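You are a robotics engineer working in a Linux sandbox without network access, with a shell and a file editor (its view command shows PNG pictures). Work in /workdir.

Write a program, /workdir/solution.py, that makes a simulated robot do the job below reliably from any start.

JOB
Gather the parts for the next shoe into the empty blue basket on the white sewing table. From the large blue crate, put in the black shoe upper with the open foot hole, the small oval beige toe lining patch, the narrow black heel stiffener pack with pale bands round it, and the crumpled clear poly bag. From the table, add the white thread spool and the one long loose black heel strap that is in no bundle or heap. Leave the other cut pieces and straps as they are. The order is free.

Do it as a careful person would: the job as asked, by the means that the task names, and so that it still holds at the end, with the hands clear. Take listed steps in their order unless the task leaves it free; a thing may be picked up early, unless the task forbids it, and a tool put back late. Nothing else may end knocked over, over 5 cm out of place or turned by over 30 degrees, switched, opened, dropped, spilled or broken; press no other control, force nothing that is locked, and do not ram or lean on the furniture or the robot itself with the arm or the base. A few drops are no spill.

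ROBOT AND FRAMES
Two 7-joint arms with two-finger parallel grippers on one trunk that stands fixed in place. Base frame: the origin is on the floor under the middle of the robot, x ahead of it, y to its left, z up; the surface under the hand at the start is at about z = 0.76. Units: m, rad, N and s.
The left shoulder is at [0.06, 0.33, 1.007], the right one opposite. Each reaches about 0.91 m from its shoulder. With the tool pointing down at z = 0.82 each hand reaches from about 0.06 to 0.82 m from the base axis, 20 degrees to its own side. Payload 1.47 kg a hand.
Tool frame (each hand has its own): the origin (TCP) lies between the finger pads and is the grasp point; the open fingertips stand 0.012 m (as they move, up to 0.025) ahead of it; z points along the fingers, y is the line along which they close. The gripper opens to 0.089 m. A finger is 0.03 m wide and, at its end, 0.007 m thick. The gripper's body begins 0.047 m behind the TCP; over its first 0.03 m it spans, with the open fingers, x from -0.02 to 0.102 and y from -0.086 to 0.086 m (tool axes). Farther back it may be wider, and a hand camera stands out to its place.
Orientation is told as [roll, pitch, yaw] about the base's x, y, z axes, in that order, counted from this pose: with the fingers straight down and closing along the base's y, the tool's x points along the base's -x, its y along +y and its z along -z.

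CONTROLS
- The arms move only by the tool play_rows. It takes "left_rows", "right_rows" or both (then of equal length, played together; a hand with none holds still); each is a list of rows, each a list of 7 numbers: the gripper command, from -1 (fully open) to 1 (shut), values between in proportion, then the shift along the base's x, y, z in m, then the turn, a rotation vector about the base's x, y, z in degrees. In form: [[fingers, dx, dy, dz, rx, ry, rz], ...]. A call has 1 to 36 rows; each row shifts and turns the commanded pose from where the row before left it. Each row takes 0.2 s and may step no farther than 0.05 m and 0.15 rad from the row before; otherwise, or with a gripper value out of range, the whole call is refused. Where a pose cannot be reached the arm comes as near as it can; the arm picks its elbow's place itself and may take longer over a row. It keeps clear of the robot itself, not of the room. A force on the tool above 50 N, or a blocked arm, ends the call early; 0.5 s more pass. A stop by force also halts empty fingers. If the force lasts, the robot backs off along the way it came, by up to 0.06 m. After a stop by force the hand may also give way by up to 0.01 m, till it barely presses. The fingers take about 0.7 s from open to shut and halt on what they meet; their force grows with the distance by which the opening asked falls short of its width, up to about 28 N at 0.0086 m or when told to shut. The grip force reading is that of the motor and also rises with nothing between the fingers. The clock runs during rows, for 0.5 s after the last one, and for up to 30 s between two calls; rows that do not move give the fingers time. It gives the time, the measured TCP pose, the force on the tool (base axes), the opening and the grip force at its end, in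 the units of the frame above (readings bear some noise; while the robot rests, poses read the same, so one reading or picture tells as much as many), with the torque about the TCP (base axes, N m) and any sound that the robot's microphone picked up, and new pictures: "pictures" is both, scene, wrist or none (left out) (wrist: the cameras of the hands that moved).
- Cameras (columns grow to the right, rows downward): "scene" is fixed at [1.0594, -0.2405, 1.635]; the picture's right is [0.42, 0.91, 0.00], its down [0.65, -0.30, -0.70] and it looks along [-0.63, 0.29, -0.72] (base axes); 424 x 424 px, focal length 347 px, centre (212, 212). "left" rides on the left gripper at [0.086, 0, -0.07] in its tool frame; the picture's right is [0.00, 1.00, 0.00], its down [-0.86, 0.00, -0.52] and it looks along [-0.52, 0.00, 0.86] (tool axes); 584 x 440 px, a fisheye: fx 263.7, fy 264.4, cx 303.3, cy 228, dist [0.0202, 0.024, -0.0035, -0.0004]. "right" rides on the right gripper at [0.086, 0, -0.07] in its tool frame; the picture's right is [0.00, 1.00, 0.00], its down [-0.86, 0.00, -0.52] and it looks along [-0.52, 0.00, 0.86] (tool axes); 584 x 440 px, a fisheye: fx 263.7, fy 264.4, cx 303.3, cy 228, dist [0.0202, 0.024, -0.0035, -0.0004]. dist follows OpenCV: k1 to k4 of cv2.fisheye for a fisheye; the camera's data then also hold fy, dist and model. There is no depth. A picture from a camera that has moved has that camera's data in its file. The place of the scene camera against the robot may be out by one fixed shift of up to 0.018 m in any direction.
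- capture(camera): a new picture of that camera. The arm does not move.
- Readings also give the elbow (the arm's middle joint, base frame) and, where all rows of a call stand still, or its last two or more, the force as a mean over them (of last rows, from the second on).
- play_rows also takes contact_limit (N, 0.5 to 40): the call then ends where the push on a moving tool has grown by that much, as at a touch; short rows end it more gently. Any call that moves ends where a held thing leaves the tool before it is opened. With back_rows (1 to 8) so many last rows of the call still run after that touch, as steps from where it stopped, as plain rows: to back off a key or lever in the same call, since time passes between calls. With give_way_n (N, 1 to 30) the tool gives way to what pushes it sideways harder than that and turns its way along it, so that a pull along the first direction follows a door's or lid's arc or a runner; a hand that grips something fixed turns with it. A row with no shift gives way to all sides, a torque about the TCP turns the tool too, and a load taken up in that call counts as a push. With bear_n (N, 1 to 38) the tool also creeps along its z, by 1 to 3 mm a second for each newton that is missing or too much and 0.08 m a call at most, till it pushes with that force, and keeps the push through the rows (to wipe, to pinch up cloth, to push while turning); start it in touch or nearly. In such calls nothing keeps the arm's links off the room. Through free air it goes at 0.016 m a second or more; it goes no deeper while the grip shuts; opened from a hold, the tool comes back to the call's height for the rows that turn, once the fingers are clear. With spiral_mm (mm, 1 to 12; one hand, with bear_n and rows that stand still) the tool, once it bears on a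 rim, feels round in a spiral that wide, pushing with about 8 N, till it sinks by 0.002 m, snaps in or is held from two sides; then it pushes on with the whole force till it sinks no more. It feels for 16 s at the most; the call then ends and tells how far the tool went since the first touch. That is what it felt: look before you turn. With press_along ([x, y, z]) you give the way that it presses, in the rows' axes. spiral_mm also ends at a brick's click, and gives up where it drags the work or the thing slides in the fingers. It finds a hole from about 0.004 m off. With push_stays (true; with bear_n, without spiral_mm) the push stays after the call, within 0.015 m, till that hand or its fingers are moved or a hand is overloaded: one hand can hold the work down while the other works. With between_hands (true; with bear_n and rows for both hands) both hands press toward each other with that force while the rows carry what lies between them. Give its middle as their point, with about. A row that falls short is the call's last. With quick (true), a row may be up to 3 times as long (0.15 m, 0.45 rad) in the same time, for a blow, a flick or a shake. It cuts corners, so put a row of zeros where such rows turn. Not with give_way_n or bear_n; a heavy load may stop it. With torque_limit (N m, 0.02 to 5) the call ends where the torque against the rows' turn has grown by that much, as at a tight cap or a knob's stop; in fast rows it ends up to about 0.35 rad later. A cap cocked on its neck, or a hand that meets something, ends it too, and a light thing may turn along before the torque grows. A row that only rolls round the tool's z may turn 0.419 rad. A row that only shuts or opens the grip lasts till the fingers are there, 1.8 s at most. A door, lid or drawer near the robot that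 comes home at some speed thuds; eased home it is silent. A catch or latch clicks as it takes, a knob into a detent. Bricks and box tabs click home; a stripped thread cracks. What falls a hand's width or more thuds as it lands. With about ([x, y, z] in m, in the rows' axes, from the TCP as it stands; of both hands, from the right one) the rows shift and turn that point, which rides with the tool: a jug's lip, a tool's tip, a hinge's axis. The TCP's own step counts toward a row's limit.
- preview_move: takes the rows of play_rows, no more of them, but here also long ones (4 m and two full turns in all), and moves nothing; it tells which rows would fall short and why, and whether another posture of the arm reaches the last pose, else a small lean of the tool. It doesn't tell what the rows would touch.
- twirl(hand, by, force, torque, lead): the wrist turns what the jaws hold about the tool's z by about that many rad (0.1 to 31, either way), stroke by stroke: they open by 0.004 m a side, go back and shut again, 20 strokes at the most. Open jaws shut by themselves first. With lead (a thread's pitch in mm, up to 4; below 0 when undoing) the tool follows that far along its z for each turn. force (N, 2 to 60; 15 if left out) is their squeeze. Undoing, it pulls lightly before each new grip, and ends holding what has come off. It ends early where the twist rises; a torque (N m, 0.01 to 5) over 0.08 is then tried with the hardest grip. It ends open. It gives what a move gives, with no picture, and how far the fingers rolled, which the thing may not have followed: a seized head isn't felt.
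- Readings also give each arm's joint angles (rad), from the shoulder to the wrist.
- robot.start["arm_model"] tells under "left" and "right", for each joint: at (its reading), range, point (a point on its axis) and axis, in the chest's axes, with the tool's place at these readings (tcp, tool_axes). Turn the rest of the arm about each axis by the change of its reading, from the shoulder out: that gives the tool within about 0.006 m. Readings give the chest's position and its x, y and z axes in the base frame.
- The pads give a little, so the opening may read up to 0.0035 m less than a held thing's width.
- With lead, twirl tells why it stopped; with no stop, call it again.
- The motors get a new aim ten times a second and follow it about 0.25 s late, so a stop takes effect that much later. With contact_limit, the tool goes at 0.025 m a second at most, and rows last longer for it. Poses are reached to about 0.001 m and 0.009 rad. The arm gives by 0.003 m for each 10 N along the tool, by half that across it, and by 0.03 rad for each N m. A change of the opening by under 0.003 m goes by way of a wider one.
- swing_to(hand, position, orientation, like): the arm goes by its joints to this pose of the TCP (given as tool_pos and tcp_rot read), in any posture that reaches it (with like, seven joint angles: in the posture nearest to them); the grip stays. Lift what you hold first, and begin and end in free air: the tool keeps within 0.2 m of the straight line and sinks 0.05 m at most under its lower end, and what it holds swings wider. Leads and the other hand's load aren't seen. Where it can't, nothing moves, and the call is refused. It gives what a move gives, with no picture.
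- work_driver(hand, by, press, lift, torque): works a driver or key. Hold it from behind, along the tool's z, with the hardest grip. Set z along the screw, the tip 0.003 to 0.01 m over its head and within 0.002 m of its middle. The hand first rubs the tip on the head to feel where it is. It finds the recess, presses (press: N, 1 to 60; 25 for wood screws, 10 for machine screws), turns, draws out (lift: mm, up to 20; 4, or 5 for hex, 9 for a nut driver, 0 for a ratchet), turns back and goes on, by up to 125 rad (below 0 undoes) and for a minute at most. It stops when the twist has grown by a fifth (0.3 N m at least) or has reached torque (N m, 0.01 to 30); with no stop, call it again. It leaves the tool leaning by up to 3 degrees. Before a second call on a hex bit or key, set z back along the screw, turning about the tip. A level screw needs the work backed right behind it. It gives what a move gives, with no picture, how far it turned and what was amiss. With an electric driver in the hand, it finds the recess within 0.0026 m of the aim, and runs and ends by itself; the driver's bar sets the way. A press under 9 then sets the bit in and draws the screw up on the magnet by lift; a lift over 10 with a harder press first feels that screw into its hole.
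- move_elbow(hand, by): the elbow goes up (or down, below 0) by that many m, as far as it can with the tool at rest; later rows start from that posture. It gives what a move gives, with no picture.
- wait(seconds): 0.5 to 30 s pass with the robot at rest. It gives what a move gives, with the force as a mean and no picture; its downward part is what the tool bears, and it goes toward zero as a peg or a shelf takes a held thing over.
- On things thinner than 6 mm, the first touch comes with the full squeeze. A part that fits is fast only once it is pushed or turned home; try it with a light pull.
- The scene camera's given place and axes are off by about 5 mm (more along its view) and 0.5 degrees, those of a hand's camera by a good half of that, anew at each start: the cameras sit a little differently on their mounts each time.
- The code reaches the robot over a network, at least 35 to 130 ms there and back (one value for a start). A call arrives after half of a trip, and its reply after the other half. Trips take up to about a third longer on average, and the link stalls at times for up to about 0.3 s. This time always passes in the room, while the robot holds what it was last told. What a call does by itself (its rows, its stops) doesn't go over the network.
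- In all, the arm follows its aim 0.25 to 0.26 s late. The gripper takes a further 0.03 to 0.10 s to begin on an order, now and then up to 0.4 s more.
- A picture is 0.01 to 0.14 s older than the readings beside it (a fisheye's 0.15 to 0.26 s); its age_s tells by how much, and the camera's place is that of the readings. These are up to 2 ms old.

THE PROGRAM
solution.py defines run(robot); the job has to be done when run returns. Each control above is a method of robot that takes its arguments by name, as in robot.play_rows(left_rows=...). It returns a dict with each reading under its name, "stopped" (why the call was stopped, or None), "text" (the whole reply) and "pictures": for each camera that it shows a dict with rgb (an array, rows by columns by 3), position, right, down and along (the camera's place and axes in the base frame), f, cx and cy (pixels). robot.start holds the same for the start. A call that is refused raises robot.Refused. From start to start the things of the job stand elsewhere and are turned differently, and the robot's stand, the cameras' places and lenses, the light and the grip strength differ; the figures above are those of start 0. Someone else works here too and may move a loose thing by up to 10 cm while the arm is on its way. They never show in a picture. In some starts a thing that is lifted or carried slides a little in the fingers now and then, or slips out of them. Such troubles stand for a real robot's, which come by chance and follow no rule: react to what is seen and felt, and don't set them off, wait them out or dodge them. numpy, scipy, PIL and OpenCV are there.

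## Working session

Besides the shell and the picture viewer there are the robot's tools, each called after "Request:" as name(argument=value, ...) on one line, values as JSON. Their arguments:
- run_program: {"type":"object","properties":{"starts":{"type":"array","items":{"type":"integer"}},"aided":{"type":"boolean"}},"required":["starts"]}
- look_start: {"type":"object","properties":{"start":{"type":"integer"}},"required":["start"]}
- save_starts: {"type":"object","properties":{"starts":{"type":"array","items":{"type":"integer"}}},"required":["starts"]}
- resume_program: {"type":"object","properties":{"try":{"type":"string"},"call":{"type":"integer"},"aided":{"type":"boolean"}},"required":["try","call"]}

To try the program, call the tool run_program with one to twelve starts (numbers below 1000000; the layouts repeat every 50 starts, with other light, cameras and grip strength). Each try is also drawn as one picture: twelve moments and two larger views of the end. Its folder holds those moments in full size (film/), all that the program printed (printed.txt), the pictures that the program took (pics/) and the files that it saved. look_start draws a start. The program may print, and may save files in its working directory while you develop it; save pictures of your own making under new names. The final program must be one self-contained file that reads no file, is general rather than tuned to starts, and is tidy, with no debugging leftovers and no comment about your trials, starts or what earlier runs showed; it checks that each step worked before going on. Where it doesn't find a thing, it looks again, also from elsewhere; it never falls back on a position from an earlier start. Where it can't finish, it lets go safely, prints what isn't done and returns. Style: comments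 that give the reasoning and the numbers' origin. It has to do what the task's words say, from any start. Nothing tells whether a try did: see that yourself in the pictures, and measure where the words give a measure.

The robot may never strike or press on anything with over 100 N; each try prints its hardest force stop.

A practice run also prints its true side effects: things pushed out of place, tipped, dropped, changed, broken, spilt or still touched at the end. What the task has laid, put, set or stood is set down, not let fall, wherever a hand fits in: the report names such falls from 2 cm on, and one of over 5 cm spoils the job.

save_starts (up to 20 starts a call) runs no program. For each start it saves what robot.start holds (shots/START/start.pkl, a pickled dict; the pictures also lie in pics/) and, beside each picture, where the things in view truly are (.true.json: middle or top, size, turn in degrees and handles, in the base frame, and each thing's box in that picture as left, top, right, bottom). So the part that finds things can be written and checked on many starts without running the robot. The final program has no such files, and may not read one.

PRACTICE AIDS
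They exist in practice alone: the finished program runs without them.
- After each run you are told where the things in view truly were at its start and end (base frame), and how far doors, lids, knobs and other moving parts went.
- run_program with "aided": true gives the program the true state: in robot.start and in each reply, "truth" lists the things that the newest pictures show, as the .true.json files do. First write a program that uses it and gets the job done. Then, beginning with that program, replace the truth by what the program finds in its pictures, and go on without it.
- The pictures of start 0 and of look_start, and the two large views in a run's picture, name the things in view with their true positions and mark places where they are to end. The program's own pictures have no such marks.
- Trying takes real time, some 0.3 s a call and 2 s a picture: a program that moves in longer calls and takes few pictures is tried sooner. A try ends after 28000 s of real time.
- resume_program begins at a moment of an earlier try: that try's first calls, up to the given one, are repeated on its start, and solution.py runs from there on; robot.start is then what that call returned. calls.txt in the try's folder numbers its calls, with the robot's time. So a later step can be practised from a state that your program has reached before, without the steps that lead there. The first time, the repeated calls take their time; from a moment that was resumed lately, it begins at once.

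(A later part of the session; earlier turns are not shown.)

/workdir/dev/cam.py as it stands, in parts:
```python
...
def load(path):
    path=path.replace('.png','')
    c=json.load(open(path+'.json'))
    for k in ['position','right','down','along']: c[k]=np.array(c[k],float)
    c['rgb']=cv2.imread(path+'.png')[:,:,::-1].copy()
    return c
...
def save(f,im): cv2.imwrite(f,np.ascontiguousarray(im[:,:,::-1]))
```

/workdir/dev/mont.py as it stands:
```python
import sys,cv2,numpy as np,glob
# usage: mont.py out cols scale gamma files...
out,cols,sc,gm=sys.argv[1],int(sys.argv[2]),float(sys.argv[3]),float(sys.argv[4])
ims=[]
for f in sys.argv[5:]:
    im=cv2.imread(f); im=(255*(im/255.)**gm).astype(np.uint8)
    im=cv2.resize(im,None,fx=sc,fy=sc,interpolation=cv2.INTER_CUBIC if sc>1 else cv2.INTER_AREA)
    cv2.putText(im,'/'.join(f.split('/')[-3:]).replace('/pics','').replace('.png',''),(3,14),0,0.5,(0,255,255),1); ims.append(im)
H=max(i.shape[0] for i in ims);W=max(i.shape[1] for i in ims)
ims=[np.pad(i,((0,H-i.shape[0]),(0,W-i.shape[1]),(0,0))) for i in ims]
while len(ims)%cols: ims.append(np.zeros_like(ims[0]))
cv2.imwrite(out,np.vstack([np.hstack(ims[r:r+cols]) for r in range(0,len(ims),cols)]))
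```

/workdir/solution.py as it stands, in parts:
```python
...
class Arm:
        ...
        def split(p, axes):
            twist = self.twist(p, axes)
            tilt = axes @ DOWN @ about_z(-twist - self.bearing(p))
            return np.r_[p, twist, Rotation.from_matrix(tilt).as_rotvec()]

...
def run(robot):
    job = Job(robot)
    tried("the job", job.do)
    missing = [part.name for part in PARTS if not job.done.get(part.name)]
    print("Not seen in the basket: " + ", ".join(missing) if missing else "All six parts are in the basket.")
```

```bash
cd /workdir && md5sum solution.py runs/044_start587/solution.py && cat > dev/checks.py <<'E'
"montage of the pictures taken from straight above the basket: python3 dev/checks.py out run..."
import sys,glob,json,numpy as np
from PIL import Image,ImageDraw
rows=[]
for d in sys.argv[2:]:
    row=[]
    for f in sorted(glob.glob(d+'/pics/*.json')):
        if 'scene' in f or '/000_' in f: continue
        j=json.load(open(f))
        if abs(j['position'][2]-1.135)<0.02:
            im=Image.open(f[:-4]+'png').convert('RGB').crop((133,10,473,350)).resize((190,190));ImageDraw.Draw(im).text((2,2),d.split('start')[1]+' '+f.split('/')[-1][:5],fill=(255,255,0));row.append(im)
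    rows.append(row)
W=max(map(len,rows));M=Image.new('RGB',(190*W,190*len(rows)))
for i,r in enumerate(rows):
    for k,im in enumerate(r): M.paste(im,(190*k,190*i))
M.save(sys.argv[1]);print(M.size)
E
python3 dev/checks.py viz/c.png runs/044_start586 runs/044_start587
```

```text
ee2ac7d83a482b99962e55fe9c421eac  solution.py
ee2ac7d83a482b99962e55fe9c421eac  runs/044_start587/solution.py
(1330, 380)
```

View /workdir/viz/c.png

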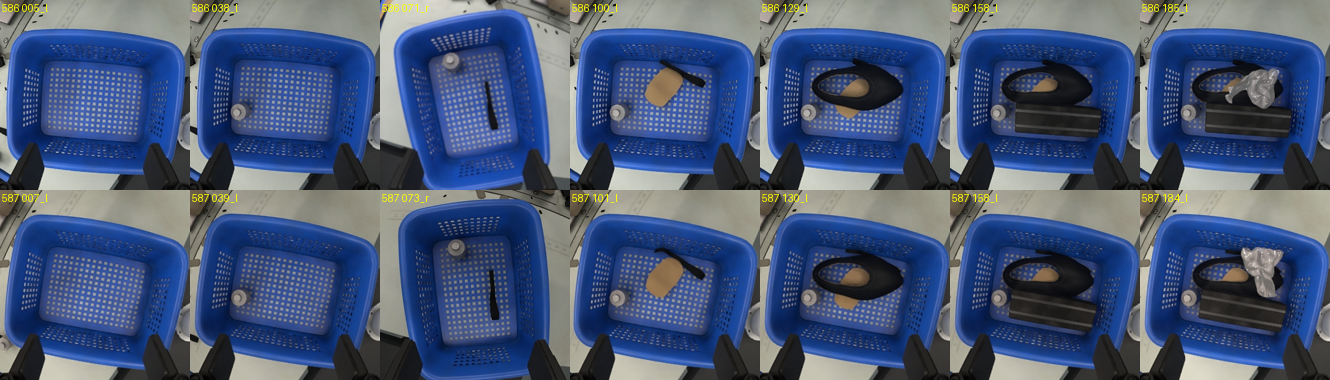

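Request:
run_program(starts=[40,41,42,43,44,45,46,47,48,49])

```text
start 40: the program ran to its end; ended at 314 s after 154 calls; force stops 0; side effects: none; picture: runs/045_start40/film.png
truly, at the start (base frame, m): shoe upper middle [0.536, 0.454, 0.674]; blue basket middle [0.375, -0.153, 0.813], turned -23.0 degrees; toe lining patch middle [0.648, 0.244, 0.719]; black heel stiffener pack middle [0.679, 0.247, 0.689], turned -90.0 degrees; empty poly bag middle [0.78, 0.33, 0.676]; white thread spool middle [0.722, 0.056, 0.786], turned 22.0 degrees; long loose heel strap middle [0.616, -0.004, 0.761]
truly, at the end (base frame, m): shoe upper middle [0.363, -0.201, 0.779]; blue basket middle [0.375, -0.153, 0.813], turned -23.0 degrees; toe lining patch middle [0.369, -0.178, 0.767]; black heel stiffener pack middle [0.362, -0.108, 0.795], turned -113.0 degrees; empty poly bag middle [0.331, -0.169, 0.804]; white thread spool middle [0.479, -0.162, 0.79], turned -18.0 degrees; pre-tension knob middle [0.654, -0.427, 1.115], turned to 0.0 degrees (shut -60.0, open 60.0); cut quarter piece middle [0.71, 0.49, 0.662]; cut quarter piece middle [0.715, 0.48, 0.66]; cut quarter piece middle [0.675, 0.5, 0.661]; presser lifter middle [0.633, -0.458, 1.034], turned to -0.0 degrees (shut 0.0, open 60.0); thread tension knob middle [0.651, -0.428, 1.062], turned to 0.0 degrees (shut -60.0, open 60.0); red basket middle [0.988, 0.374, 0.829], turned -27.0 degrees; cut quarter piece middle [0.69, 0.54, 0.664]; cut quarter piece middle [0.71, 0.55, 0.661]; black insole board pack middle [0.626, 0.45, 0.617], turned -90.0 degrees
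truly, parts that move: pre-tension knob turns from -60 (shut) to 60 (open) degrees: 0 at the start, 0 to 0 on the way, 0 at the end; presser lifter turns from 0 (shut) to 60 (open) degrees: -0 at the start, -0 to -0 on the way, -0 at the end; thread tension knob turns from -60 (shut) to 60 (open) degrees: 0 at the start, 0 to 0 on the way, 0 at the end; stitch length dial turns from -60 (shut) to 60 (open) degrees: 0 at the start, 0 to 0 on the way, 0 at the end; green sew key slides from 0 (shut) to 2 (open) mm: -0 at the start, -0 to -0 on the way, -0 at the end; counter reset key slides from 0 (shut) to 2 (open) mm: -0 at the start, -0 to -0 on the way, -0 at the end; eye guard turns from 0 (shut) to 80 (open) degrees: 0 at the start, 0 to 0 on the way, 0 at the end; speed dial turns from -60 (shut) to 60 (open) degrees: -60 at the start, -60 to -60 on the way, -60 at the end
All six parts are in the basket.

start 41: the program ran to its end; ended at 357 s after 174 calls; force stops 0; side effects: none; picture: runs/045_start41/film.png
truly, at the start (base frame, m): shoe upper middle [0.536, 0.503, 0.674]; blue basket middle [0.376, -0.266, 0.813], turned -56.0 degrees; toe lining patch middle [0.648, 0.294, 0.719]; black heel stiffener pack middle [0.679, 0.297, 0.689], turned -90.0 degrees; empty poly bag middle [0.78, 0.38, 0.676]; white thread spool middle [0.588, 0.1, 0.786], turned 42.0 degrees; long loose heel strap middle [0.616, 0.046, 0.761]; pre-tension knob middle [0.654, -0.377, 1.115], turned to 0.0 degrees (shut -60.0, open 60.0); eye guard middle [0.673, -0.313, 0.988], turned to 0.0 degrees (shut 0.0, open 80.0); thread tension knob middle [0.651, -0.378, 1.062], turned to 0.0 degrees (shut -60.0, open 60.0); presser lifter middle [0.633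, -0.408, 1.034], turned to -0.0 degrees (shut 0.0, open 60.0); needle bar middle [0.722, -0.312, 1.016], slid to 0.0 (shut 0.0, open 0.032)
truly, at the end (base frame, m): shoe upper middle [0.347, -0.304, 0.777]; blue basket middle [0.376, -0.266, 0.813], turned -56.0 degrees; toe lining patch middle [0.364, -0.3, 0.769]; black heel stiffener pack middle [0.38, -0.209, 0.795], turned -145.0 degrees; empty poly bag middle [0.32, -0.261, 0.807]; white thread spool middle [0.464, -0.323, 0.79], turned 42.0 degrees; long loose heel strap middle [0.305, -0.272, 0.769]; strap snippet middle [0.624, -0.304, 0.761]; presser roller middle [0.722, -0.306, 0.944], turned to 0.0 degrees (shut 0.0, open 360.0); strap snippet middle [0.632, -0.339, 0.761]; bobbin slide plate middle [0.722, -0.35, 0.928], slid to 0.0 (shut 0.0, open 0.031)
truly, parts that move: pre-tension knob turns from -60 (shut) to 60 (open) degrees: 0 at the start, 0 to 0 on the way, 0 at the end; eye guard turns from 0 (shut) to 80 (open) degrees: 0 at the start, 0 to 0 on the way, 0 at the end; thread tension knob turns from -60 (shut) to 60 (open) degrees: 0 at the start, 0 to 0 on the way, 0 at the end; presser lifter turns from 0 (shut) to 60 (open) degrees: -0 at the start, -0 to -0 on the way, -0 at the end; needle bar slides from 0 (shut) to 32 (open) mm: 0 at the start, 0 to 0 on the way, 0 at the end; stitch length dial turns from -60 (shut) to 60 (open) degrees: 0 at the start, 0 to 0 on the way, 0 at the end; green sew key slides from 0 (shut) to 2 (open) mm: -0 at the start, -0 to -0 on the way, -0 at the end; counter reset key slides from 0 (shut) to 2 (open) mm: -0 at the start, -0 to -0 on the way, -0 at the end
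white thread spool: it was not found
Not seen in the basket: white thread spool

start 42: the program ran to its end; ended at 339 s after 168 calls; force stops 0; side effects: none; picture: runs/045_start42/film.png
truly, at the start (base frame, m): shoe upper middle [0.586, 0.454, 0.674]; blue basket middle [0.42, -0.123, 0.813], turned -4.0 degrees; toe lining patch middle [0.698, 0.244, 0.719]; black heel stiffener pack middle [0.729, 0.247, 0.689], turned -90.0 degrees; empty poly bag middle [0.83, 0.33, 0.676]; white thread spool middle [0.647, 0.01, 0.788], turned 84.0 degrees; long loose heel strap middle [0.665, -0.008, 0.761]
truly, at the end (base frame, m): shoe upper middle [0.424, -0.17, 0.778]; blue basket middle [0.42, -0.123, 0.813], turned -4.0 degrees; toe lining patch middle [0.423, -0.166, 0.772]; black heel stiffener pack middle [0.384, -0.082, 0.795], turned -94.0 degrees; empty poly bag middle [0.379, -0.168, 0.813]; white thread spool middle [0.529, -0.096, 0.79], turned -138.0 degrees; cut quarter piece middle [0.76, 0.49, 0.662]; cut quarter piece middle [0.765, 0.48, 0.66]; cut quarter piece middle [0.725, 0.5, 0.661]; red basket middle [1.038, 0.374, 0.829], turned -27.0 degrees; cut quarter piece middle [0.74, 0.54, 0.664]; cut quarter piece middle [0.76, 0.55, 0.661]; black insole board pack middle [0.676, 0.45, 0.617], turned -90.0 degrees; pre-tension knob middle [0.704, -0.427, 1.115], turned to 0.0 degrees (shut -60.0, open 60.0); cut quarter piece middle [0.73, 0.57, 0.66]; sole-shaped cloth blank middle [1.025, 0.389, 0.768]
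truly, parts that move: presser lifter turns from 0 (shut) to 60 (open) degrees: -0 at the start, -0 to -0 on the way, -0 at the end; thread tension knob turns from -60 (shut) to 60 (open) degrees: 0 at the start, 0 to 0 on the way, 0 at the end; stitch length dial turns from -60 (shut) to 60 (open) degrees: 0 at the start, 0 to 0 on the way, 0 at the end; eye guard turns from 0 (shut) to 80 (open) degrees: 0 at the start, 0 to 0 on the way, 0 at the end; pre-tension knob turns from -60 (shut) to 60 (open) degrees: 0 at the start, 0 to 0 on the way, 0 at the end; presser roller turns from 0 (shut) to 360 (open) degrees: 0 at the start, 0 to 0 on the way, 0 at the end; presser bar slides from 0 (shut) to 13 (open) mm: -0 at the start, -0 to -0 on the way, -0 at the end
white thread spool: stopped in row 3 (left hand): the held thing left the tool; the commanded pose is now the measured one
All six parts are in the basket.

start 43: the program ran to its end; ended at 311 s after 159 calls; force stops 0; side effects: none; picture: runs/045_start43/film.png
truly, at the start (base frame, m): shoe upper middle [0.536, 0.403, 0.674]; blue basket middle [0.391, -0.207, 0.813], turned 93.0 degrees; toe lining patch middle [0.648, 0.194, 0.719]; black heel stiffener pack middle [0.679, 0.197, 0.689], turned -90.0 degrees; empty poly bag middle [0.78, 0.28, 0.676]; white thread spool middle [0.582, -0.162, 0.786], turned -175.0 degrees; long loose heel strap middle [0.616, -0.054, 0.761]
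truly, at the end (base frame, m): shoe upper middle [0.434, -0.185, 0.778]; blue basket middle [0.391, -0.206, 0.813], turned 93.0 degrees; toe lining patch middle [0.425, -0.21, 0.769]; black heel stiffener pack middle [0.346, -0.165, 0.795], turned -179.0 degrees; empty poly bag middle [0.42, -0.175, 0.799]; white thread spool middle [0.36, -0.305, 0.79], turned -113.0 degrees; cut quarter piece middle [0.71, 0.44, 0.662]; cut quarter piece middle [0.715, 0.43, 0.66]; cut quarter piece middle [0.675, 0.45, 0.661]; pre-tension knob middle [0.654, -0.477, 1.115], turned to 0.0 degrees (shut -60.0, open 60.0); red basket middle [0.988, 0.324, 0.829], turned -27.0 degrees; presser lifter middle [0.633, -0.508, 1.034], turned to -0.0 degrees (shut 0.0, open 60.0); cut quarter piece middle [0.69, 0.49, 0.664]; thread tension knob middle [0.651, -0.478, 1.062], turned to 0.0 degrees (shut -60.0, open 60.0); stitch length dial middle [0.66, -0.62, 1.112], turned to 0.0 degrees (shut -60.0, open 60.0); cut quarter piece middle [0.71, 0.5, 0.661]
truly, parts that move: pre-tension knob turns from -60 (shut) to 60 (open) degrees: 0 at the start, 0 to 0 on the way, 0 at the end; presser lifter turns from 0 (shut) to 60 (open) degrees: -0 at the start, -0 to -0 on the way, -0 at the end; stitch length dial turns from -60 (shut) to 60 (open) degrees: 0 at the start, 0 to 0 on the way, 0 at the end; thread tension knob turns from -60 (shut) to 60 (open) degrees: 0 at the start, 0 to 0 on the way, 0 at the end; green sew key slides from 0 (shut) to 2 (open) mm: -0 at the start, -0 to -0 on the way, -0 at the end; counter reset key slides from 0 (shut) to 2 (open) mm: -0 at the start, -0 to -0 on the way, -0 at the end; speed dial turns from -60 (shut) to 60 (open) degrees: -60 at the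 start, -60 to -60 on the way, -60 at the end; eye guard turns from 0 (shut) to 80 (open) degrees: 0 at the start, 0 to 0 on the way, 0 at the end
All six parts are in the basket.

start 44: the program ran to its end; ended at 314 s after 155 calls; force stops 0; side effects: none; picture: runs/045_start44/film.png
truly, at the start (base frame, m): shoe upper middle [0.536, 0.553, 0.674]; blue basket middle [0.341, -0.032, 0.813], turned -105.0 degrees; toe lining patch middle [0.648, 0.344, 0.719]; black heel stiffener pack middle [0.679, 0.347, 0.689], turned -90.0 degrees; empty poly bag middle [0.78, 0.43, 0.676]; white thread spool middle [0.565, 0.135, 0.786], turned -39.0 degrees; long loose heel strap middle [0.616, 0.096, 0.761]; eye guard middle [0.673, -0.263, 0.988], turned to 0.0 degrees (shut 0.0, open 80.0); pre-tension knob middle [0.654, -0.327, 1.115], turned to 0.0 degrees (shut -60.0, open 60.0); thread tension knob middle [0.651, -0.328, 1.062], turned to 0.0 degrees (shut -60.0, open 60.0)
truly, at the end (base frame, m): shoe upper middle [0.39, -0.021, 0.776]; blue basket middle [0.341, -0.032, 0.813], turned -104.0 degrees; toe lining patch middle [0.38, -0.052, 0.768]; black heel stiffener pack middle [0.318, 0.014, 0.795], turned 166.0 degrees; empty poly bag middle [0.409, 0.004, 0.809]; white thread spool middle [0.282, -0.127, 0.79], turned 21.0 degrees; cut quarter piece middle [0.71, 0.59, 0.662]; pre-tension knob middle [0.654, -0.327, 1.115], turned to 0.0 degrees (shut -60.0, open 60.0); cut quarter piece middle [0.715, 0.58, 0.66]; cut quarter piece middle [0.675, 0.6, 0.661]; presser lifter middle [0.633, -0.358, 1.034], turned to -0.0 degrees (shut 0.0, open 60.0); red basket middle [0.989, 0.474, 0.829], turned -27.0 degrees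; cut quarter piece middle [0.69, 0.64, 0.664]; thread tension knob middle [0.651, -0.328, 1.062], turned to 0.0 degrees (shut -60.0, open 60.0); stitch length dial middle [0.66, -0.47, 1.112], turned to 0.0 degrees (shut -60.0, open 60.0); cut quarter piece middle [0.71, 0.65, 0.661]
truly, parts that move: eye guard turns from 0 (shut) to 80 (open) degrees: 0 at the start, 0 to 0 on the way, 0 at the end; pre-tension knob turns from -60 (shut) to 60 (open) degrees: 0 at the start, 0 to 0 on the way, 0 at the end; thread tension knob turns from -60 (shut) to 60 (open) degrees: 0 at the start, 0 to 0 on the way, 0 at the end; presser lifter turns from 0 (shut) to 60 (open) degrees: -0 at the start, -0 to -0 on the way, -0 at the end; stitch length dial turns from -60 (shut) to 60 (open) degrees: 0 at the start, 0 to 0 on the way, 0 at the end; green sew key slides from 0 (shut) to 2 (open) mm: -0 at the start, -0 to -0 on the way, -0 at the end; counter reset key slides from 0 (shut) to 2 (open) mm: -0 at the start, -0 to -0 on the way, -0 at the end; presser roller turns from 0 (shut) to 360 (open) degrees: 0 at the start, 0 to 0 on the way, 0 at the end
All six parts are in the basket.

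start 45: the program ran to its end; ended at 352 s after 179 calls; force stops 0; side effects: none; picture: runs/045_start45/film.png
truly, at the start (base frame, m): shoe upper middle [0.586, 0.453, 0.674]; blue basket middle [0.442, -0.036, 0.813], turned -5.0 degrees; toe lining patch middle [0.698, 0.244, 0.719]; black heel stiffener pack middle [0.729, 0.247, 0.689], turned -90.0 degrees; empty poly bag middle [0.83, 0.33, 0.676]; white thread spool middle [0.774, 0.026, 0.786], turned 66.0 degrees; long loose heel strap middle [0.66, -0.006, 0.762]
truly, at the end (base frame, m): shoe upper middle [0.479, -0.085, 0.777]; blue basket middle [0.474, -0.036, 0.813], turned -8.0 degrees; toe lining patch middle [0.467, -0.075, 0.767]; black heel stiffener pack middle [0.448, 0.005, 0.795], turned -98.0 degrees; empty poly bag middle [0.453, -0.087, 0.809]; white thread spool middle [0.586, -0.011, 0.79], turned 103.0 degrees; long loose heel strap middle [0.698, -0.004, 0.763]; cut quarter piece middle [0.76, 0.49, 0.662]; cut quarter piece middle [0.765, 0.48, 0.66]; cut quarter piece middle [0.725, 0.5, 0.661]; red basket middle [1.038, 0.374, 0.829], turned -27.0 degrees; cut quarter piece middle [0.74, 0.54, 0.664]; cut quarter piece middle [0.76, 0.55, 0.661]; black insole board pack middle [0.676, 0.45, 0.617], turned -90.0 degrees; pre-tension knob middle [0.704, -0.427, 1.115], turned to 0.0 degrees (shut -60.0, open 60.0); cut quarter piece middle [0.73, 0.57, 0.66]
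truly, parts that move: pre-tension knob turns from -60 (shut) to 60 (open) degrees: 0 at the start, 0 to 0 on the way, 0 at the end; thread tension knob turns from -60 (shut) to 60 (open) degrees: 0 at the start, 0 to 0 on the way, 0 at the end; presser lifter turns from 0 (shut) to 60 (open) degrees: -0 at the start, -0 to -0 on the way, -0 at the end; stitch length dial turns from -60 (shut) to 60 (open) degrees: 0 at the start, 0 to 0 on the way, 0 at the end; eye guard turns from 0 (shut) to 80 (open) degrees: 0 at the start, 0 to 0 on the way, 0 at the end
long loose heel strap: a pose was out of reach
long loose heel strap: the fingers are empty
long loose heel strap: it is caught in the basket
Not seen in the basket: long loose heel strap

start 46: the program ran to its end; ended at 324 s after 155 calls; force stops 0; side effects: none; picture: runs/045_start46/film.png
truly, at the start (base frame, m): shoe upper middle [0.536, 0.453, 0.674]; blue basket middle [0.378, -0.053, 0.813], turned -175.0 degrees; toe lining patch middle [0.648, 0.244, 0.719]; black heel stiffener pack middle [0.679, 0.247, 0.689], turned -90.0 degrees; empty poly bag middle [0.78, 0.33, 0.676]; white thread spool middle [0.711, 0.028, 0.786], turned 14.0 degrees; long loose heel strap middle [0.616, -0.004, 0.761]; eye guard middle [0.673, -0.363, 0.988], turned to 0.0 degrees (shut 0.0, open 80.0); pre-tension knob middle [0.654, -0.427, 1.115], turned to 0.0 degrees (shut -60.0, open 60.0); thread tension knob middle [0.651, -0.428, 1.062], turned to 0.0 degrees (shut -60.0, open 60.0)
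truly, at the end (base frame, m): shoe upper middle [0.397, -0.103, 0.779]; blue basket middle [0.379, -0.053, 0.813], turned -175.0 degrees; toe lining patch middle [0.391, -0.106, 0.772]; black heel stiffener pack middle [0.338, -0.019, 0.795], turned -84.0 degrees; empty poly bag middle [0.323, -0.094, 0.806]; white thread spool middle [0.478, -0.013, 0.79], turned -6.0 degrees; long loose heel strap middle [0.367, -0.102, 0.766]; pre-tension knob middle [0.654, -0.427, 1.115], turned to 0.0 degrees (shut -60.0, open 60.0); cut quarter piece middle [0.71, 0.49, 0.662]; cut quarter piece middle [0.715, 0.48, 0.66]; cut quarter piece middle [0.675, 0.5, 0.661]; thread tension knob middle [0.651, -0.428, 1.062], turned to 0.0 degrees (shut -60.0, open 60.0); presser lifter middle [0.633, -0.458, 1.034], turned to -0.0 degrees (shut 0.0, open 60.0); red basket middle [0.988, 0.374, 0.829], turned -27.0 degrees; cut quarter piece middle [0.69, 0.54, 0.664]; cut quarter piece middle [0.71, 0.55, 0.661]
truly, parts that move: eye guard turns from 0 (shut) to 80 (open) degrees: 0 at the start, 0 to 0 on the way, 0 at the end; pre-tension knob turns from -60 (shut) to 60 (open) degrees: 0 at the start, 0 to 0 on the way, 0 at the end; thread tension knob turns from -60 (shut) to 60 (open) degrees: 0 at the start, 0 to 0 on the way, 0 at the end; presser lifter turns from 0 (shut) to 60 (open) degrees: -0 at the start, -0 to -0 on the way, -0 at the end; stitch length dial turns from -60 (shut) to 60 (open) degrees: 0 at the start, 0 to 0 on the way, 0 at the end
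All six parts are in the basket.

start 47: the program ran to its end; ended at 303 s after 152 calls; force stops 0; side effects: none; picture: runs/045_start47/film.png
truly, at the start (base frame, m): shoe upper middle [0.536, 0.403, 0.674]; blue basket middle [0.38, -0.15, 0.813], turned -90.0 degrees; toe lining patch middle [0.648, 0.194, 0.719]; black heel stiffener pack middle [0.679, 0.197, 0.689], turned -90.0 degrees; empty poly bag middle [0.78, 0.28, 0.676]; white thread spool middle [0.593, -0.044, 0.788], turned 108.0 degrees; long loose heel strap middle [0.616, -0.054, 0.761]
truly, at the end (base frame, m): shoe upper middle [0.424, -0.132, 0.777]; blue basket middle [0.38, -0.15, 0.813], turned -90.0 degrees; toe lining patch middle [0.413, -0.158, 0.768]; black heel stiffener pack middle [0.34, -0.112, 0.795], turned 178.0 degrees; empty poly bag middle [0.413, -0.106, 0.801]; white thread spool middle [0.34, -0.252, 0.79], turned -171.0 degrees; long loose heel strap middle [0.418, -0.089, 0.775]; pre-tension knob middle [0.654, -0.477, 1.115], turned to 0.0 degrees (shut -60.0, open 60.0); cut quarter piece middle [0.71, 0.44, 0.662]; cut quarter piece middle [0.715, 0.43, 0.66]; cut quarter piece middle [0.675, 0.45, 0.661]; presser lifter middle [0.633, -0.508, 1.034], turned to -0.0 degrees (shut 0.0, open 60.0); thread tension knob middle [0.651, -0.478, 1.062], turned to 0.0 degrees (shut -60.0, open 60.0); red basket middle [0.988, 0.324, 0.829], turned -27.0 degrees; cut quarter piece middle [0.69, 0.49, 0.664]; cut quarter piece middle [0.71, 0.5, 0.661]
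truly, parts that move: pre-tension knob turns from -60 (shut) to 60 (open) degrees: 0 at the start, 0 to 0 on the way, 0 at the end; presser lifter turns from 0 (shut) to 60 (open) degrees: -0 at the start, -0 to -0 on the way, -0 at the end; thread tension knob turns from -60 (shut) to 60 (open) degrees: 0 at the start, 0 to 0 on the way, 0 at the end; stitch length dial turns from -60 (shut) to 60 (open) degrees: 0 at the start, 0 to 0 on the way, 0 at the end; eye guard turns from 0 (shut) to 80 (open) degrees: 0 at the start, 0 to 0 on the way, 0 at the end; green sew key slides from 0 (shut) to 2 (open) mm: -0 at the start, -0 to -0 on the way, -0 at the end; presser roller turns from 0 (shut) to 360 (open) degrees: 0 at the start, 0 to 0 on the way, 0 at the end; presser bar slides from 0 (shut) to 13 (open) mm: -0 at the start, -0 to -0 on the way, -0 at the end
All six parts are in the basket.

start 48: the program ran to its end; ended at 315 s after 151 calls; force stops 0; side effects: none; picture: runs/045_start48/film.png
truly, at the start (base frame, m): shoe upper middle [0.586, 0.453, 0.674]; blue basket middle [0.472, -0.027, 0.813], turned -73.0 degrees; toe lining patch middle [0.698, 0.244, 0.719]; black heel stiffener pack middle [0.729, 0.247, 0.689], turned -90.0 degrees; empty poly bag middle [0.83, 0.33, 0.676]; white thread spool middle [0.77, 0.045, 0.786], turned 91.0 degrees; long loose heel strap middle [0.666, -0.004, 0.761]
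truly, at the end (base frame, m): shoe upper middle [0.508, 0.008, 0.777]; blue basket middle [0.472, -0.027, 0.813], turned -73.0 degrees; toe lining patch middle [0.505, -0.024, 0.768]; black heel stiffener pack middle [0.426, 0.0, 0.795], turned -164.0 degrees; empty poly bag middle [0.498, 0.008, 0.803]; white thread spool middle [0.463, -0.131, 0.79], turned 53.0 degrees; cut quarter piece middle [0.76, 0.49, 0.662]; cut quarter piece middle [0.765, 0.48, 0.66]; cut quarter piece middle [0.725, 0.5, 0.661]; red basket middle [1.038, 0.374, 0.829], turned -27.0 degrees; cut quarter piece middle [0.74, 0.54, 0.664]; pre-tension knob middle [0.704, -0.427, 1.115], turned to 0.0 degrees (shut -60.0, open 60.0); cut quarter piece middle [0.76, 0.55, 0.661]; black insole board pack middle [0.676, 0.45, 0.617], turned -90.0 degrees; cut quarter piece middle [0.73, 0.57, 0.66]; sole-shaped cloth blank middle [1.025, 0.389, 0.768]
truly, parts that move: pre-tension knob turns from -60 (shut) to 60 (open) degrees: 0 at the start, 0 to 0 on the way, 0 at the end; thread tension knob turns from -60 (shut) to 60 (open) degrees: 0 at the start, 0 to 0 on the way, 0 at the end; presser lifter turns from 0 (shut) to 60 (open) degrees: -0 at the start, -0 to -0 on the way, -0 at the end; stitch length dial turns from -60 (shut) to 60 (open) degrees: 0 at the start, 0 to 0 on the way, 0 at the end; eye guard turns from 0 (shut) to 80 (open) degrees: 0 at the start, 0 to 0 on the way, 0 at the end
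All six parts are in the basket.

start 49: the program ran to its end; ended at 316 s after 153 calls; force stops 0; side effects: none; picture: runs/045_start49/film.png
truly, at the start (base frame, m): shoe upper middle [0.536, 0.404, 0.674]; blue basket middle [0.362, -0.214, 0.813], turned 179.0 degrees; toe lining patch middle [0.648, 0.194, 0.719]; black heel stiffener pack middle [0.679, 0.197, 0.689], turned -90.0 degrees; empty poly bag middle [0.78, 0.28, 0.676]; white thread spool middle [0.563, 0.004, 0.786], turned -147.0 degrees; long loose heel strap middle [0.616, -0.054, 0.761]
truly, at the end (base frame, m): shoe upper middle [0.374, -0.262, 0.777]; blue basket middle [0.362, -0.214, 0.813], turned 179.0 degrees; toe lining patch middle [0.369, -0.259, 0.771]; black heel stiffener pack middle [0.327, -0.174, 0.795], turned -92.0 degrees; empty poly bag middle [0.293, -0.262, 0.801]; white thread spool middle [0.465, -0.183, 0.79], turned -149.0 degrees; cut quarter piece middle [0.71, 0.44, 0.662]; cut quarter piece middle [0.715, 0.43, 0.66]; cut quarter piece middle [0.675, 0.45, 0.661]; red basket middle [0.989, 0.325, 0.83], turned -27.0 degrees; cut quarter piece middle [0.69, 0.49, 0.664]; pre-tension knob middle [0.654, -0.477, 1.115], turned to 0.0 degrees (shut -60.0, open 60.0); cut quarter piece middle [0.71, 0.5, 0.661]; black insole board pack middle [0.626, 0.4, 0.617], turned -90.0 degrees; presser lifter middle [0.633, -0.508, 1.034], turned to -0.0 degrees (shut 0.0, open 60.0); stitch length dial middle [0.66, -0.62, 1.112], turned to 0.0 degrees (shut -60.0, open 60.0)
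truly, parts that move: pre-tension knob turns from -60 (shut) to 60 (open) degrees: 0 at the start, 0 to 0 on the way, 0 at the end; presser lifter turns from 0 (shut) to 60 (open) degrees: -0 at the start, -0 to -0 on the way, -0 at the end; stitch length dial turns from -60 (shut) to 60 (open) degrees: 0 at the start, 0 to 0 on the way, 0 at the end; thread tension knob turns from -60 (shut) to 60 (open) degrees: 0 at the start, 0 to 0 on the way, 0 at the end; green sew key slides from 0 (shut) to 2 (open) mm: -0 at the start, -0 to -0 on the way, -0 at the end; counter reset key slides from 0 (shut) to 2 (open) mm: -0 at the start, -0 to -0 on the way, -0 at the end; eye guard turns from 0 (shut) to 80 (open) degrees: 0 at the start, 0 to 0 on the way, 0 at the end; needle bar slides from 0 (shut) to 32 (open) mm: 0 at the start, 0 to 0 on the way, 0 at the end
All six parts are in the basket.
```

```bash
cd /workdir && python3 dev/checks.py viz/c.png runs/045_start4[0-4] && python3 dev/checks.py viz/d.png runs/045_start4[5-9]; cp -r src src_045; cp solution.py solution_045.py.txt; mv solution_045.py.txt dev/
```

```text
(1520, 950)
(1710, 950)
```

View /workdir/viz/c.png

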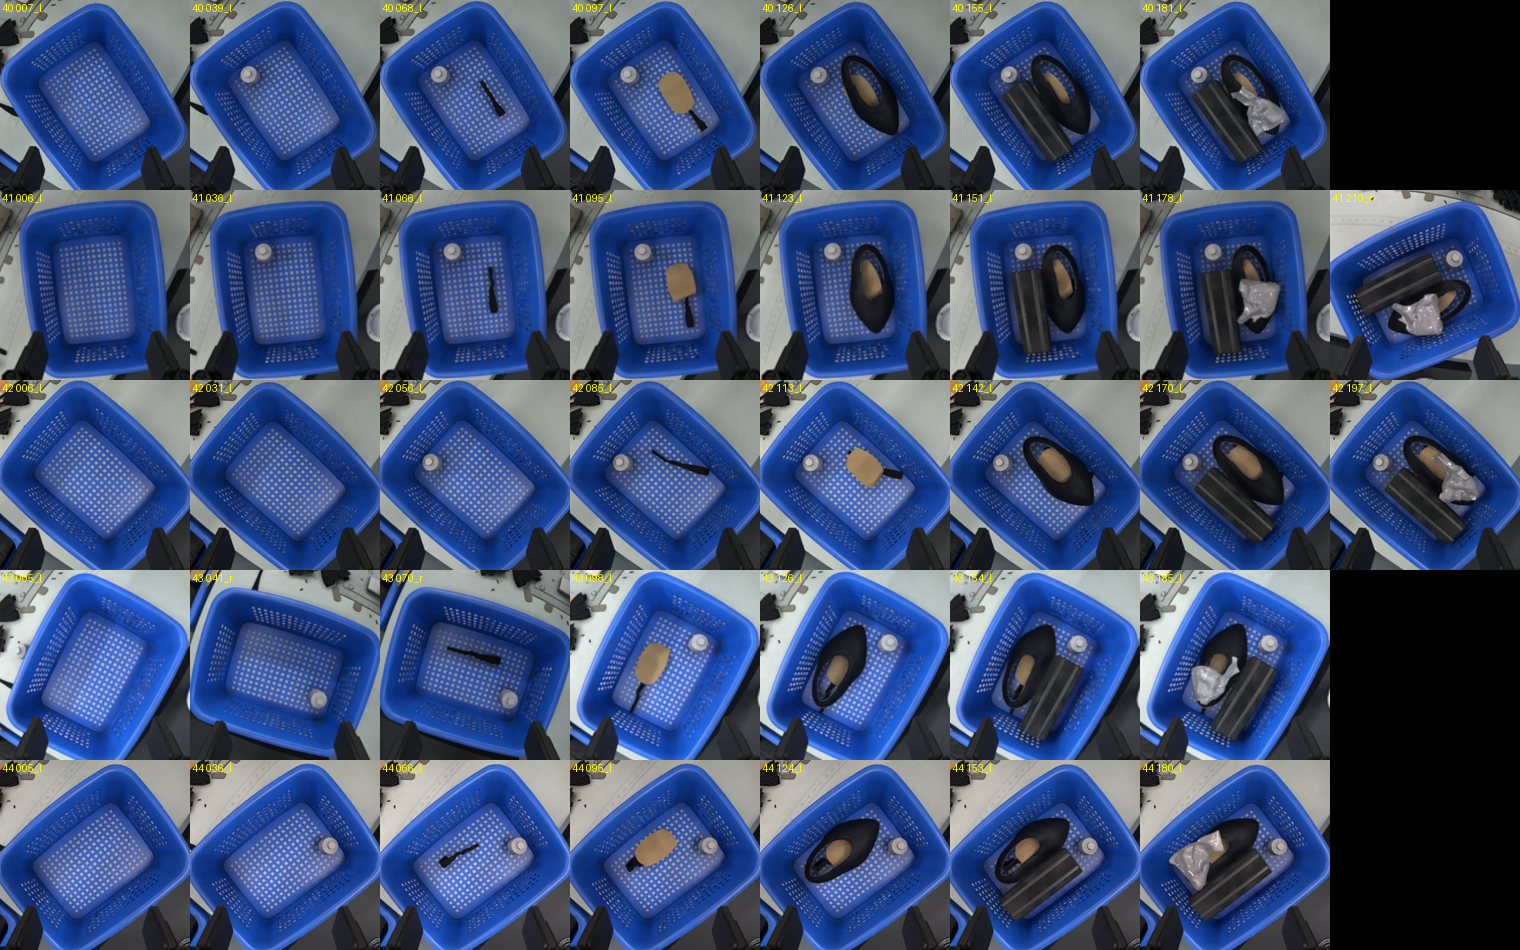

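View /workdir/viz/d.png

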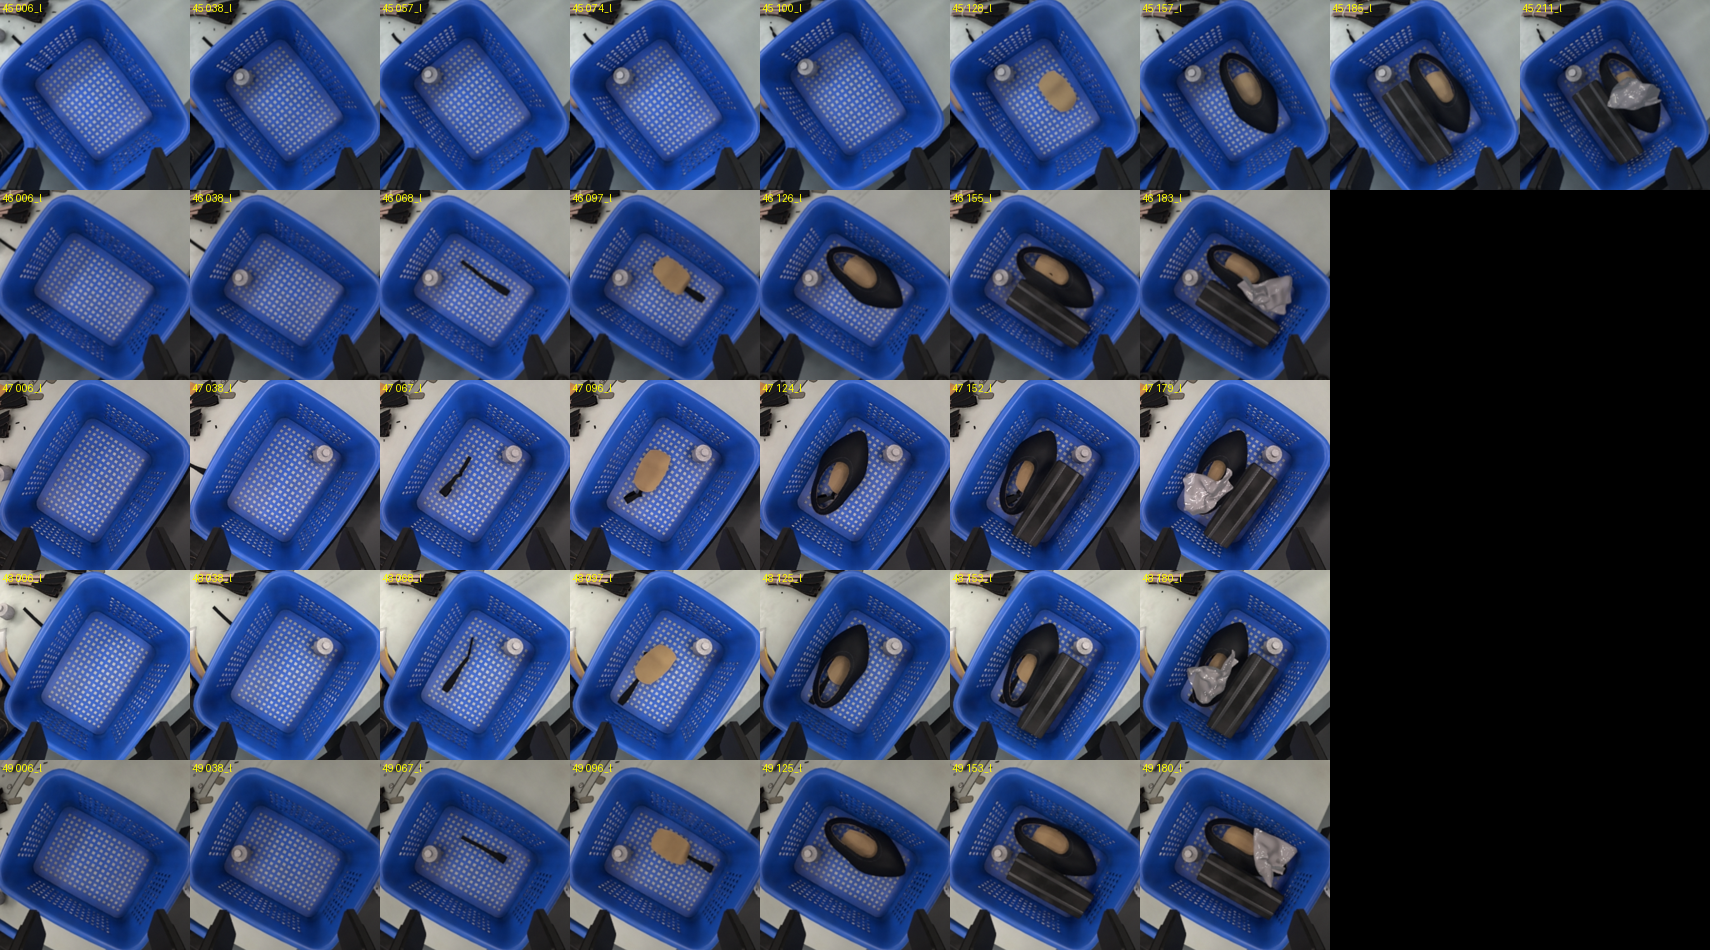

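```bash
cd /workdir && ls runs | grep -E "start(3|53|103|153|203|253|303)$" | tr '\n' ' '; echo; for r in $(ls -d runs/*_start{3,53,103,153} 2>/dev/null); do echo "== $r"; grep -n "^# ========" $r/solution.py | cut -c1-160; head -c 300 $r/printed.txt; done; ls runs/045_start45/pics | grep png | sed -n 1,32p | tr '\n' ' '; ls runs/045_start41/pics | grep png | tail -9 | tr '\n' ' '
```

```text
007_start53 008_start3 011_start3 013_start53 014_start53 015_start53 016_start53 027_start103 
== runs/007_start53
swing [ 0.345 -0.307  1.21 ] [-0.13 -0.63 -0.03  1.94  0.28  1.73  1.92] 0.000 -> [ 0.3449 -0.3063  1.2098] [0.002, -0.309, 1.122] q [-0.171, -0.63, -0.009, 1.941, 0.297, 1.74, 1.904] None 5.8
swing [0.58 0.4  1.02] [-0.15  0.32  0.    1.46  0.03  1.54 -2.95] 0.000 -> [0.5805 0.4007 1.02  ] [0.002, == runs/008_start3
587:# ======== temporary truth stubs + logging
long loose heel strap: stopped in row 7 (right hand): the force on the tool passed its limit at 55 N (the readings are from after the stop); the commanded pose is now the measured one
toe lining patch: the fingers are empty
toe lining patch: stopped in row 29 (left hand): the arm was blocked (hand o== runs/011_start3
628:# ======== temporary truth stubs + logging
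long loose heel strap: stopped in row 15 (right hand): the held thing left the tool; the commanded pose is now the measured one
long loose heel strap: stopped in row 7 (right hand): the force on the tool passed its limit at 69 N (the readings are from after the stop); the commanded pose is now the m== runs/013_start53
671:# ======== temporary truth stubs + logging
long loose heel strap: stopped in row 10 (right hand): the force on the tool passed its limit at 82 N (the readings are from after the stop); the commanded pose is now the measured one
long loose heel strap: no arm can take it from there to the basket
long loose heel strap: no arm can take it from t== runs/014_start53
671:# ======== temporary truth stubs + logging
Traceback (most recent call last):
  File "solution.py", line 741, in run
    L.tra== runs/015_start53
671:# ======== temporary truth stubs + logging
left [ 0.3863 -0.0065  0.7886] [-3.0, 3.6, 12.6]
[0.733, -0.0471, 0.787] [0.4, -0.5, 0.5] 0.007 L [-1.9, 1.6, 11.1]
[0.7387, -0.0465, 0.7888] [-2.8, -0.6, 0.4] 0.007 L [-0.6, 1.0, 11.8]
[0.744, -0.0464, 0.7893] [-5.1, -0.1, -0.1] 0.007 L [2.5, 1.6, 11.3]
[0.7487, -0.0444, 0.789] [-7.4, 1.1, 0.3] 0.0== runs/016_start53
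671:# ======== temporary truth stubs + logging
left [ 0.3883 -0.0091  0.7882] [-7.1, 6.5, 34.9]
[0.7333, -0.0475, 0.7876] [0.4, 0.6, -0.5] 0.007 L [-5.6, 5.0, 34.4]
[0.7394, -0.0465, 0.7899] [-2.2, 0.1, 0.6] 0.007 L [-5.4, 4.6, 33.2]
[0.7432, -0.0459, 0.789] [-6.9, -0.5, 0.7] 0.007 L [-2.1, 3.1, 32.9]
[0.7475, -0.0454, 0.7879] [-9.3, -0.6, 0.0] == runs/027_start103
1235:# ======== temporary logging (truth, when given, is only written to the log)
1281:# ======== temporary: lets each part go once somewhere on its way
long loose heel strap: it is caught in the basket
toe lining patch: dropped on purpose
toe lining patch: it was not found
shoe upper: stopped in row 1 (left hand): the held thing left the tool; the commanded pose is now the measured one
shoe upper: it was not found
empty poly bag: dropped on purpose000_left.png 000_right.png 000_scene.png 006_left.png 011_left.png 016_left.png 019_left.png 028_right.png 032_right.png 038_left.png 042_left.png 045_left.png 051_right.png 057_left.png 061_left.png 064_left.png 074_left.png 078_left.png 081_left.png 086_left.png 091_right.png 094_right.png 100_left.png 105_left.png 108_left.png 116_right.png 121_right.png 128_left.png 133_left.png 136_left.png 145_right.png 150_right.png 178_left.png 182_left.png 187_left.png 191_left.png 196_right.png 200_right.png 202_right.png 205_right.png 210_right.png 
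```

```bash
cd /workdir && cat runs/015_start53/printed.txt | head -30 | cut -c1-150; echo; cat runs/016_start53/printed.txt | head -40 | cut -c1-150; sed -n '/^def run(/,$p' runs/016_start53/solution.py | tail -32 | cut -c1-220; P=runs/045_start45/pics; python3 dev/mont.py viz/u.png 3 0.9 0.7 $P/006_left.png $P/042_left.png $P/045_left.png $P/064_left.png $P/081_left.png $P/086_left.png
```

```text
left [ 0.3863 -0.0065  0.7886] [-3.0, 3.6, 12.6]
[0.733, -0.0471, 0.787] [0.4, -0.5, 0.5] 0.007 L [-1.9, 1.6, 11.1]
[0.7387, -0.0465, 0.7888] [-2.8, -0.6, 0.4] 0.007 L [-0.6, 1.0, 11.8]
[0.744, -0.0464, 0.7893] [-5.1, -0.1, -0.1] 0.007 L [2.5, 1.6, 11.3]
[0.7487, -0.0444, 0.789] [-7.4, 1.1, 0.3] 0.007 L [4.4, 1.5, 13.0]
[0.7548, -0.0442, 0.7881] [-9.6, 1.0, 0.3] 0.007 L [6.0, -0.1, 10.9]
[0.7605, -0.0434, 0.788] [-10.3, 0.6, 0.8] 0.007 L [6.2, -0.1, 11.3]
[0.7661, -0.0431, 0.7878] [-10.2, 0.3, 0.9] 0.007 L [5.6, -1.1, 10.3]
[0.771, -0.0429, 0.7883] [-8.9, 2.0, 1.5] 0.007 L [5.8, -1.0, 11.5]
[[0.791, -0.042, 0.763], [0.788, -0.034, 0.764], [0.626, -0.032, 0.775], [0.627, -0.047, 0.776]] 0.776 [0.5, -0.05, 0.813]
[[0.82, -0.045, 0.779], [0.817, -0.036, 0.78], [0.661, -0.049, 0.78], [0.663, -0.064, 0.788]] 0.788 [0.532, -0.05, 0.813] 0.0066

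left [ 0.3883 -0.0091  0.7882] [-7.1, 6.5, 34.9]
[0.7333, -0.0475, 0.7876] [0.4, 0.6, -0.5] 0.007 L [-5.6, 5.0, 34.4]
[0.7394, -0.0465, 0.7899] [-2.2, 0.1, 0.6] 0.007 L [-5.4, 4.6, 33.2]
[0.7432, -0.0459, 0.789] [-6.9, -0.5, 0.7] 0.007 L [-2.1, 3.1, 32.9]
[0.7475, -0.0454, 0.7879] [-9.3, -0.6, 0.0] 0.007 L [-0.1, 1.5, 32.6]
[0.7527, -0.0445, 0.7876] [-12.3, -0.5, 0.4] 0.007 L [3.0, 1.7, 34.7]
[0.7574, -0.0427, 0.7877] [-17.7, -0.3, 4.0] 0.007 L [9.0, 0.4, 32.2]
stopped in row 2 (right hand): the held thing left the tool; the commanded pose is now the measured one
[[0.764, -0.046, 0.761], [0.765, -0.036, 0.761], [0.607, -0.034, 0.767], [0.607, -0.051, 0.767]] 0.767 [0.482, -0.061, 0.813]
Traceback (most recent call last):
  File "solution.py", line 751, in run
    L.move((L.p+0.15*UP,L.axes),step=0.02)
    ~~~~~~^^^^^^^^^^^^^^^^^^^^^^^^^^^^^^^^
  File "solution.py", line 188, in move
    self.play(self.rows_through([(p, self.leaned(p, axes)[0]) for p, axes in poses], step))
    ~~~~~~~~~^^^^^^^^^^^^^^^^^^^^^^^^^^^^^^^^^^^^^^^^^^^^^^^^^^^^^^^^^^^^^^^^^^^^^^^^^^^^^^
  File "solution.py", line 163, in play
    raise Setback(stopped or "a pose was out of reach")
<run_path>.Setback: stopped in row 2 (left hand): the held thing left the tool; the commanded pose is now the measured one
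def see(self,part,pic,seen): log('   close',true_seen(part));return true_seen(part)
def watch_basket(self):
    LABEL[0]='watch';self.robot.capture(camera=self.watcher.name);self.worker.look();self.basket=true_basket();log('   basket',self.basket.centre,self.basket.angle/DEG)
def lies_in_basket(self,part):
    LABEL[0]='check '+part.name;a=self.worker
    yaw=np.clip(a.twist(a.p,a.axes),1.0,2*np.pi-1.0)+a.bearing(self.basket.centre);a.set_gap(OPEN)
    a.travel(with_z(self.basket.centre+0.03*heading(yaw),1.0),tool_axes(yaw));a.look()
    self.basket=true_basket();t=TRUTH[part.name];log('   ->',self.basket.to_own(t['centre'][:2]).round(3),{k:v for k,v in t.items() if k not in('box','name')})
    return self.basket.outside(np.array(t['centre'][:2]),BASKET_MOUTH)<0
for f in (survey,search,see,watch_basket,lies_in_basket): setattr(Job,f.__name__,f)
def run(robot):
    t=time.time();Job(Spy(robot)).do();print('wall %.0f'%(time.time()-t))

def run(robot):
    if 'arm_model' not in robot.start:
        robot.start['arm_model']={'left':{'point':[[0.06,0.33,0]]},'right':{'point':[[0.06,-0.33,0]]}}
    j=Job(Spy(robot));L,R=j.worker,j.watcher;R.fingers=1.0;R.settled=True
    L.set_gap(0.03)
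    yaw=np.pi*0.95
    L.swing_once(np.array([0.37,0.12,1.0]),tool_axes(yaw))
    L.travel(np.array([0.385,-0.005,0.83]),tool_axes(yaw),0.96)
    L.lower(0.77,3)
    L.grip(0.03,rows=8,bear_n=35,push_stays=True);print('left',L.p,L.reading('force'))
    for i in range(11):
        try: R.move((R.p+(0.006,0,0.001 if i<3 else 0),R.axes),step=0.003)
        except Setback as e: print(e);break
        print(R.reading('tool_pos'),R.reading('force'),R.reading('finger_gap'),'L',R.reply['left_force'])
    R.look();L.r=None
    print(TRUTH[STRAP.name]['corners'],TRUTH[STRAP.name]['top_z'],TRUTH['blue basket']['centre'])
    L.move((L.p+0.15*UP,L.axes),step=0.02)
    R.move((R.p+(0.02,0,0.02),R.axes),step=0.01);R.look();L.look()
    print(TRUTH[STRAP.name]['corners'],TRUTH[STRAP.name]['top_z'],TRUTH['blue basket']['centre'],R.reading('finger_gap'))
```

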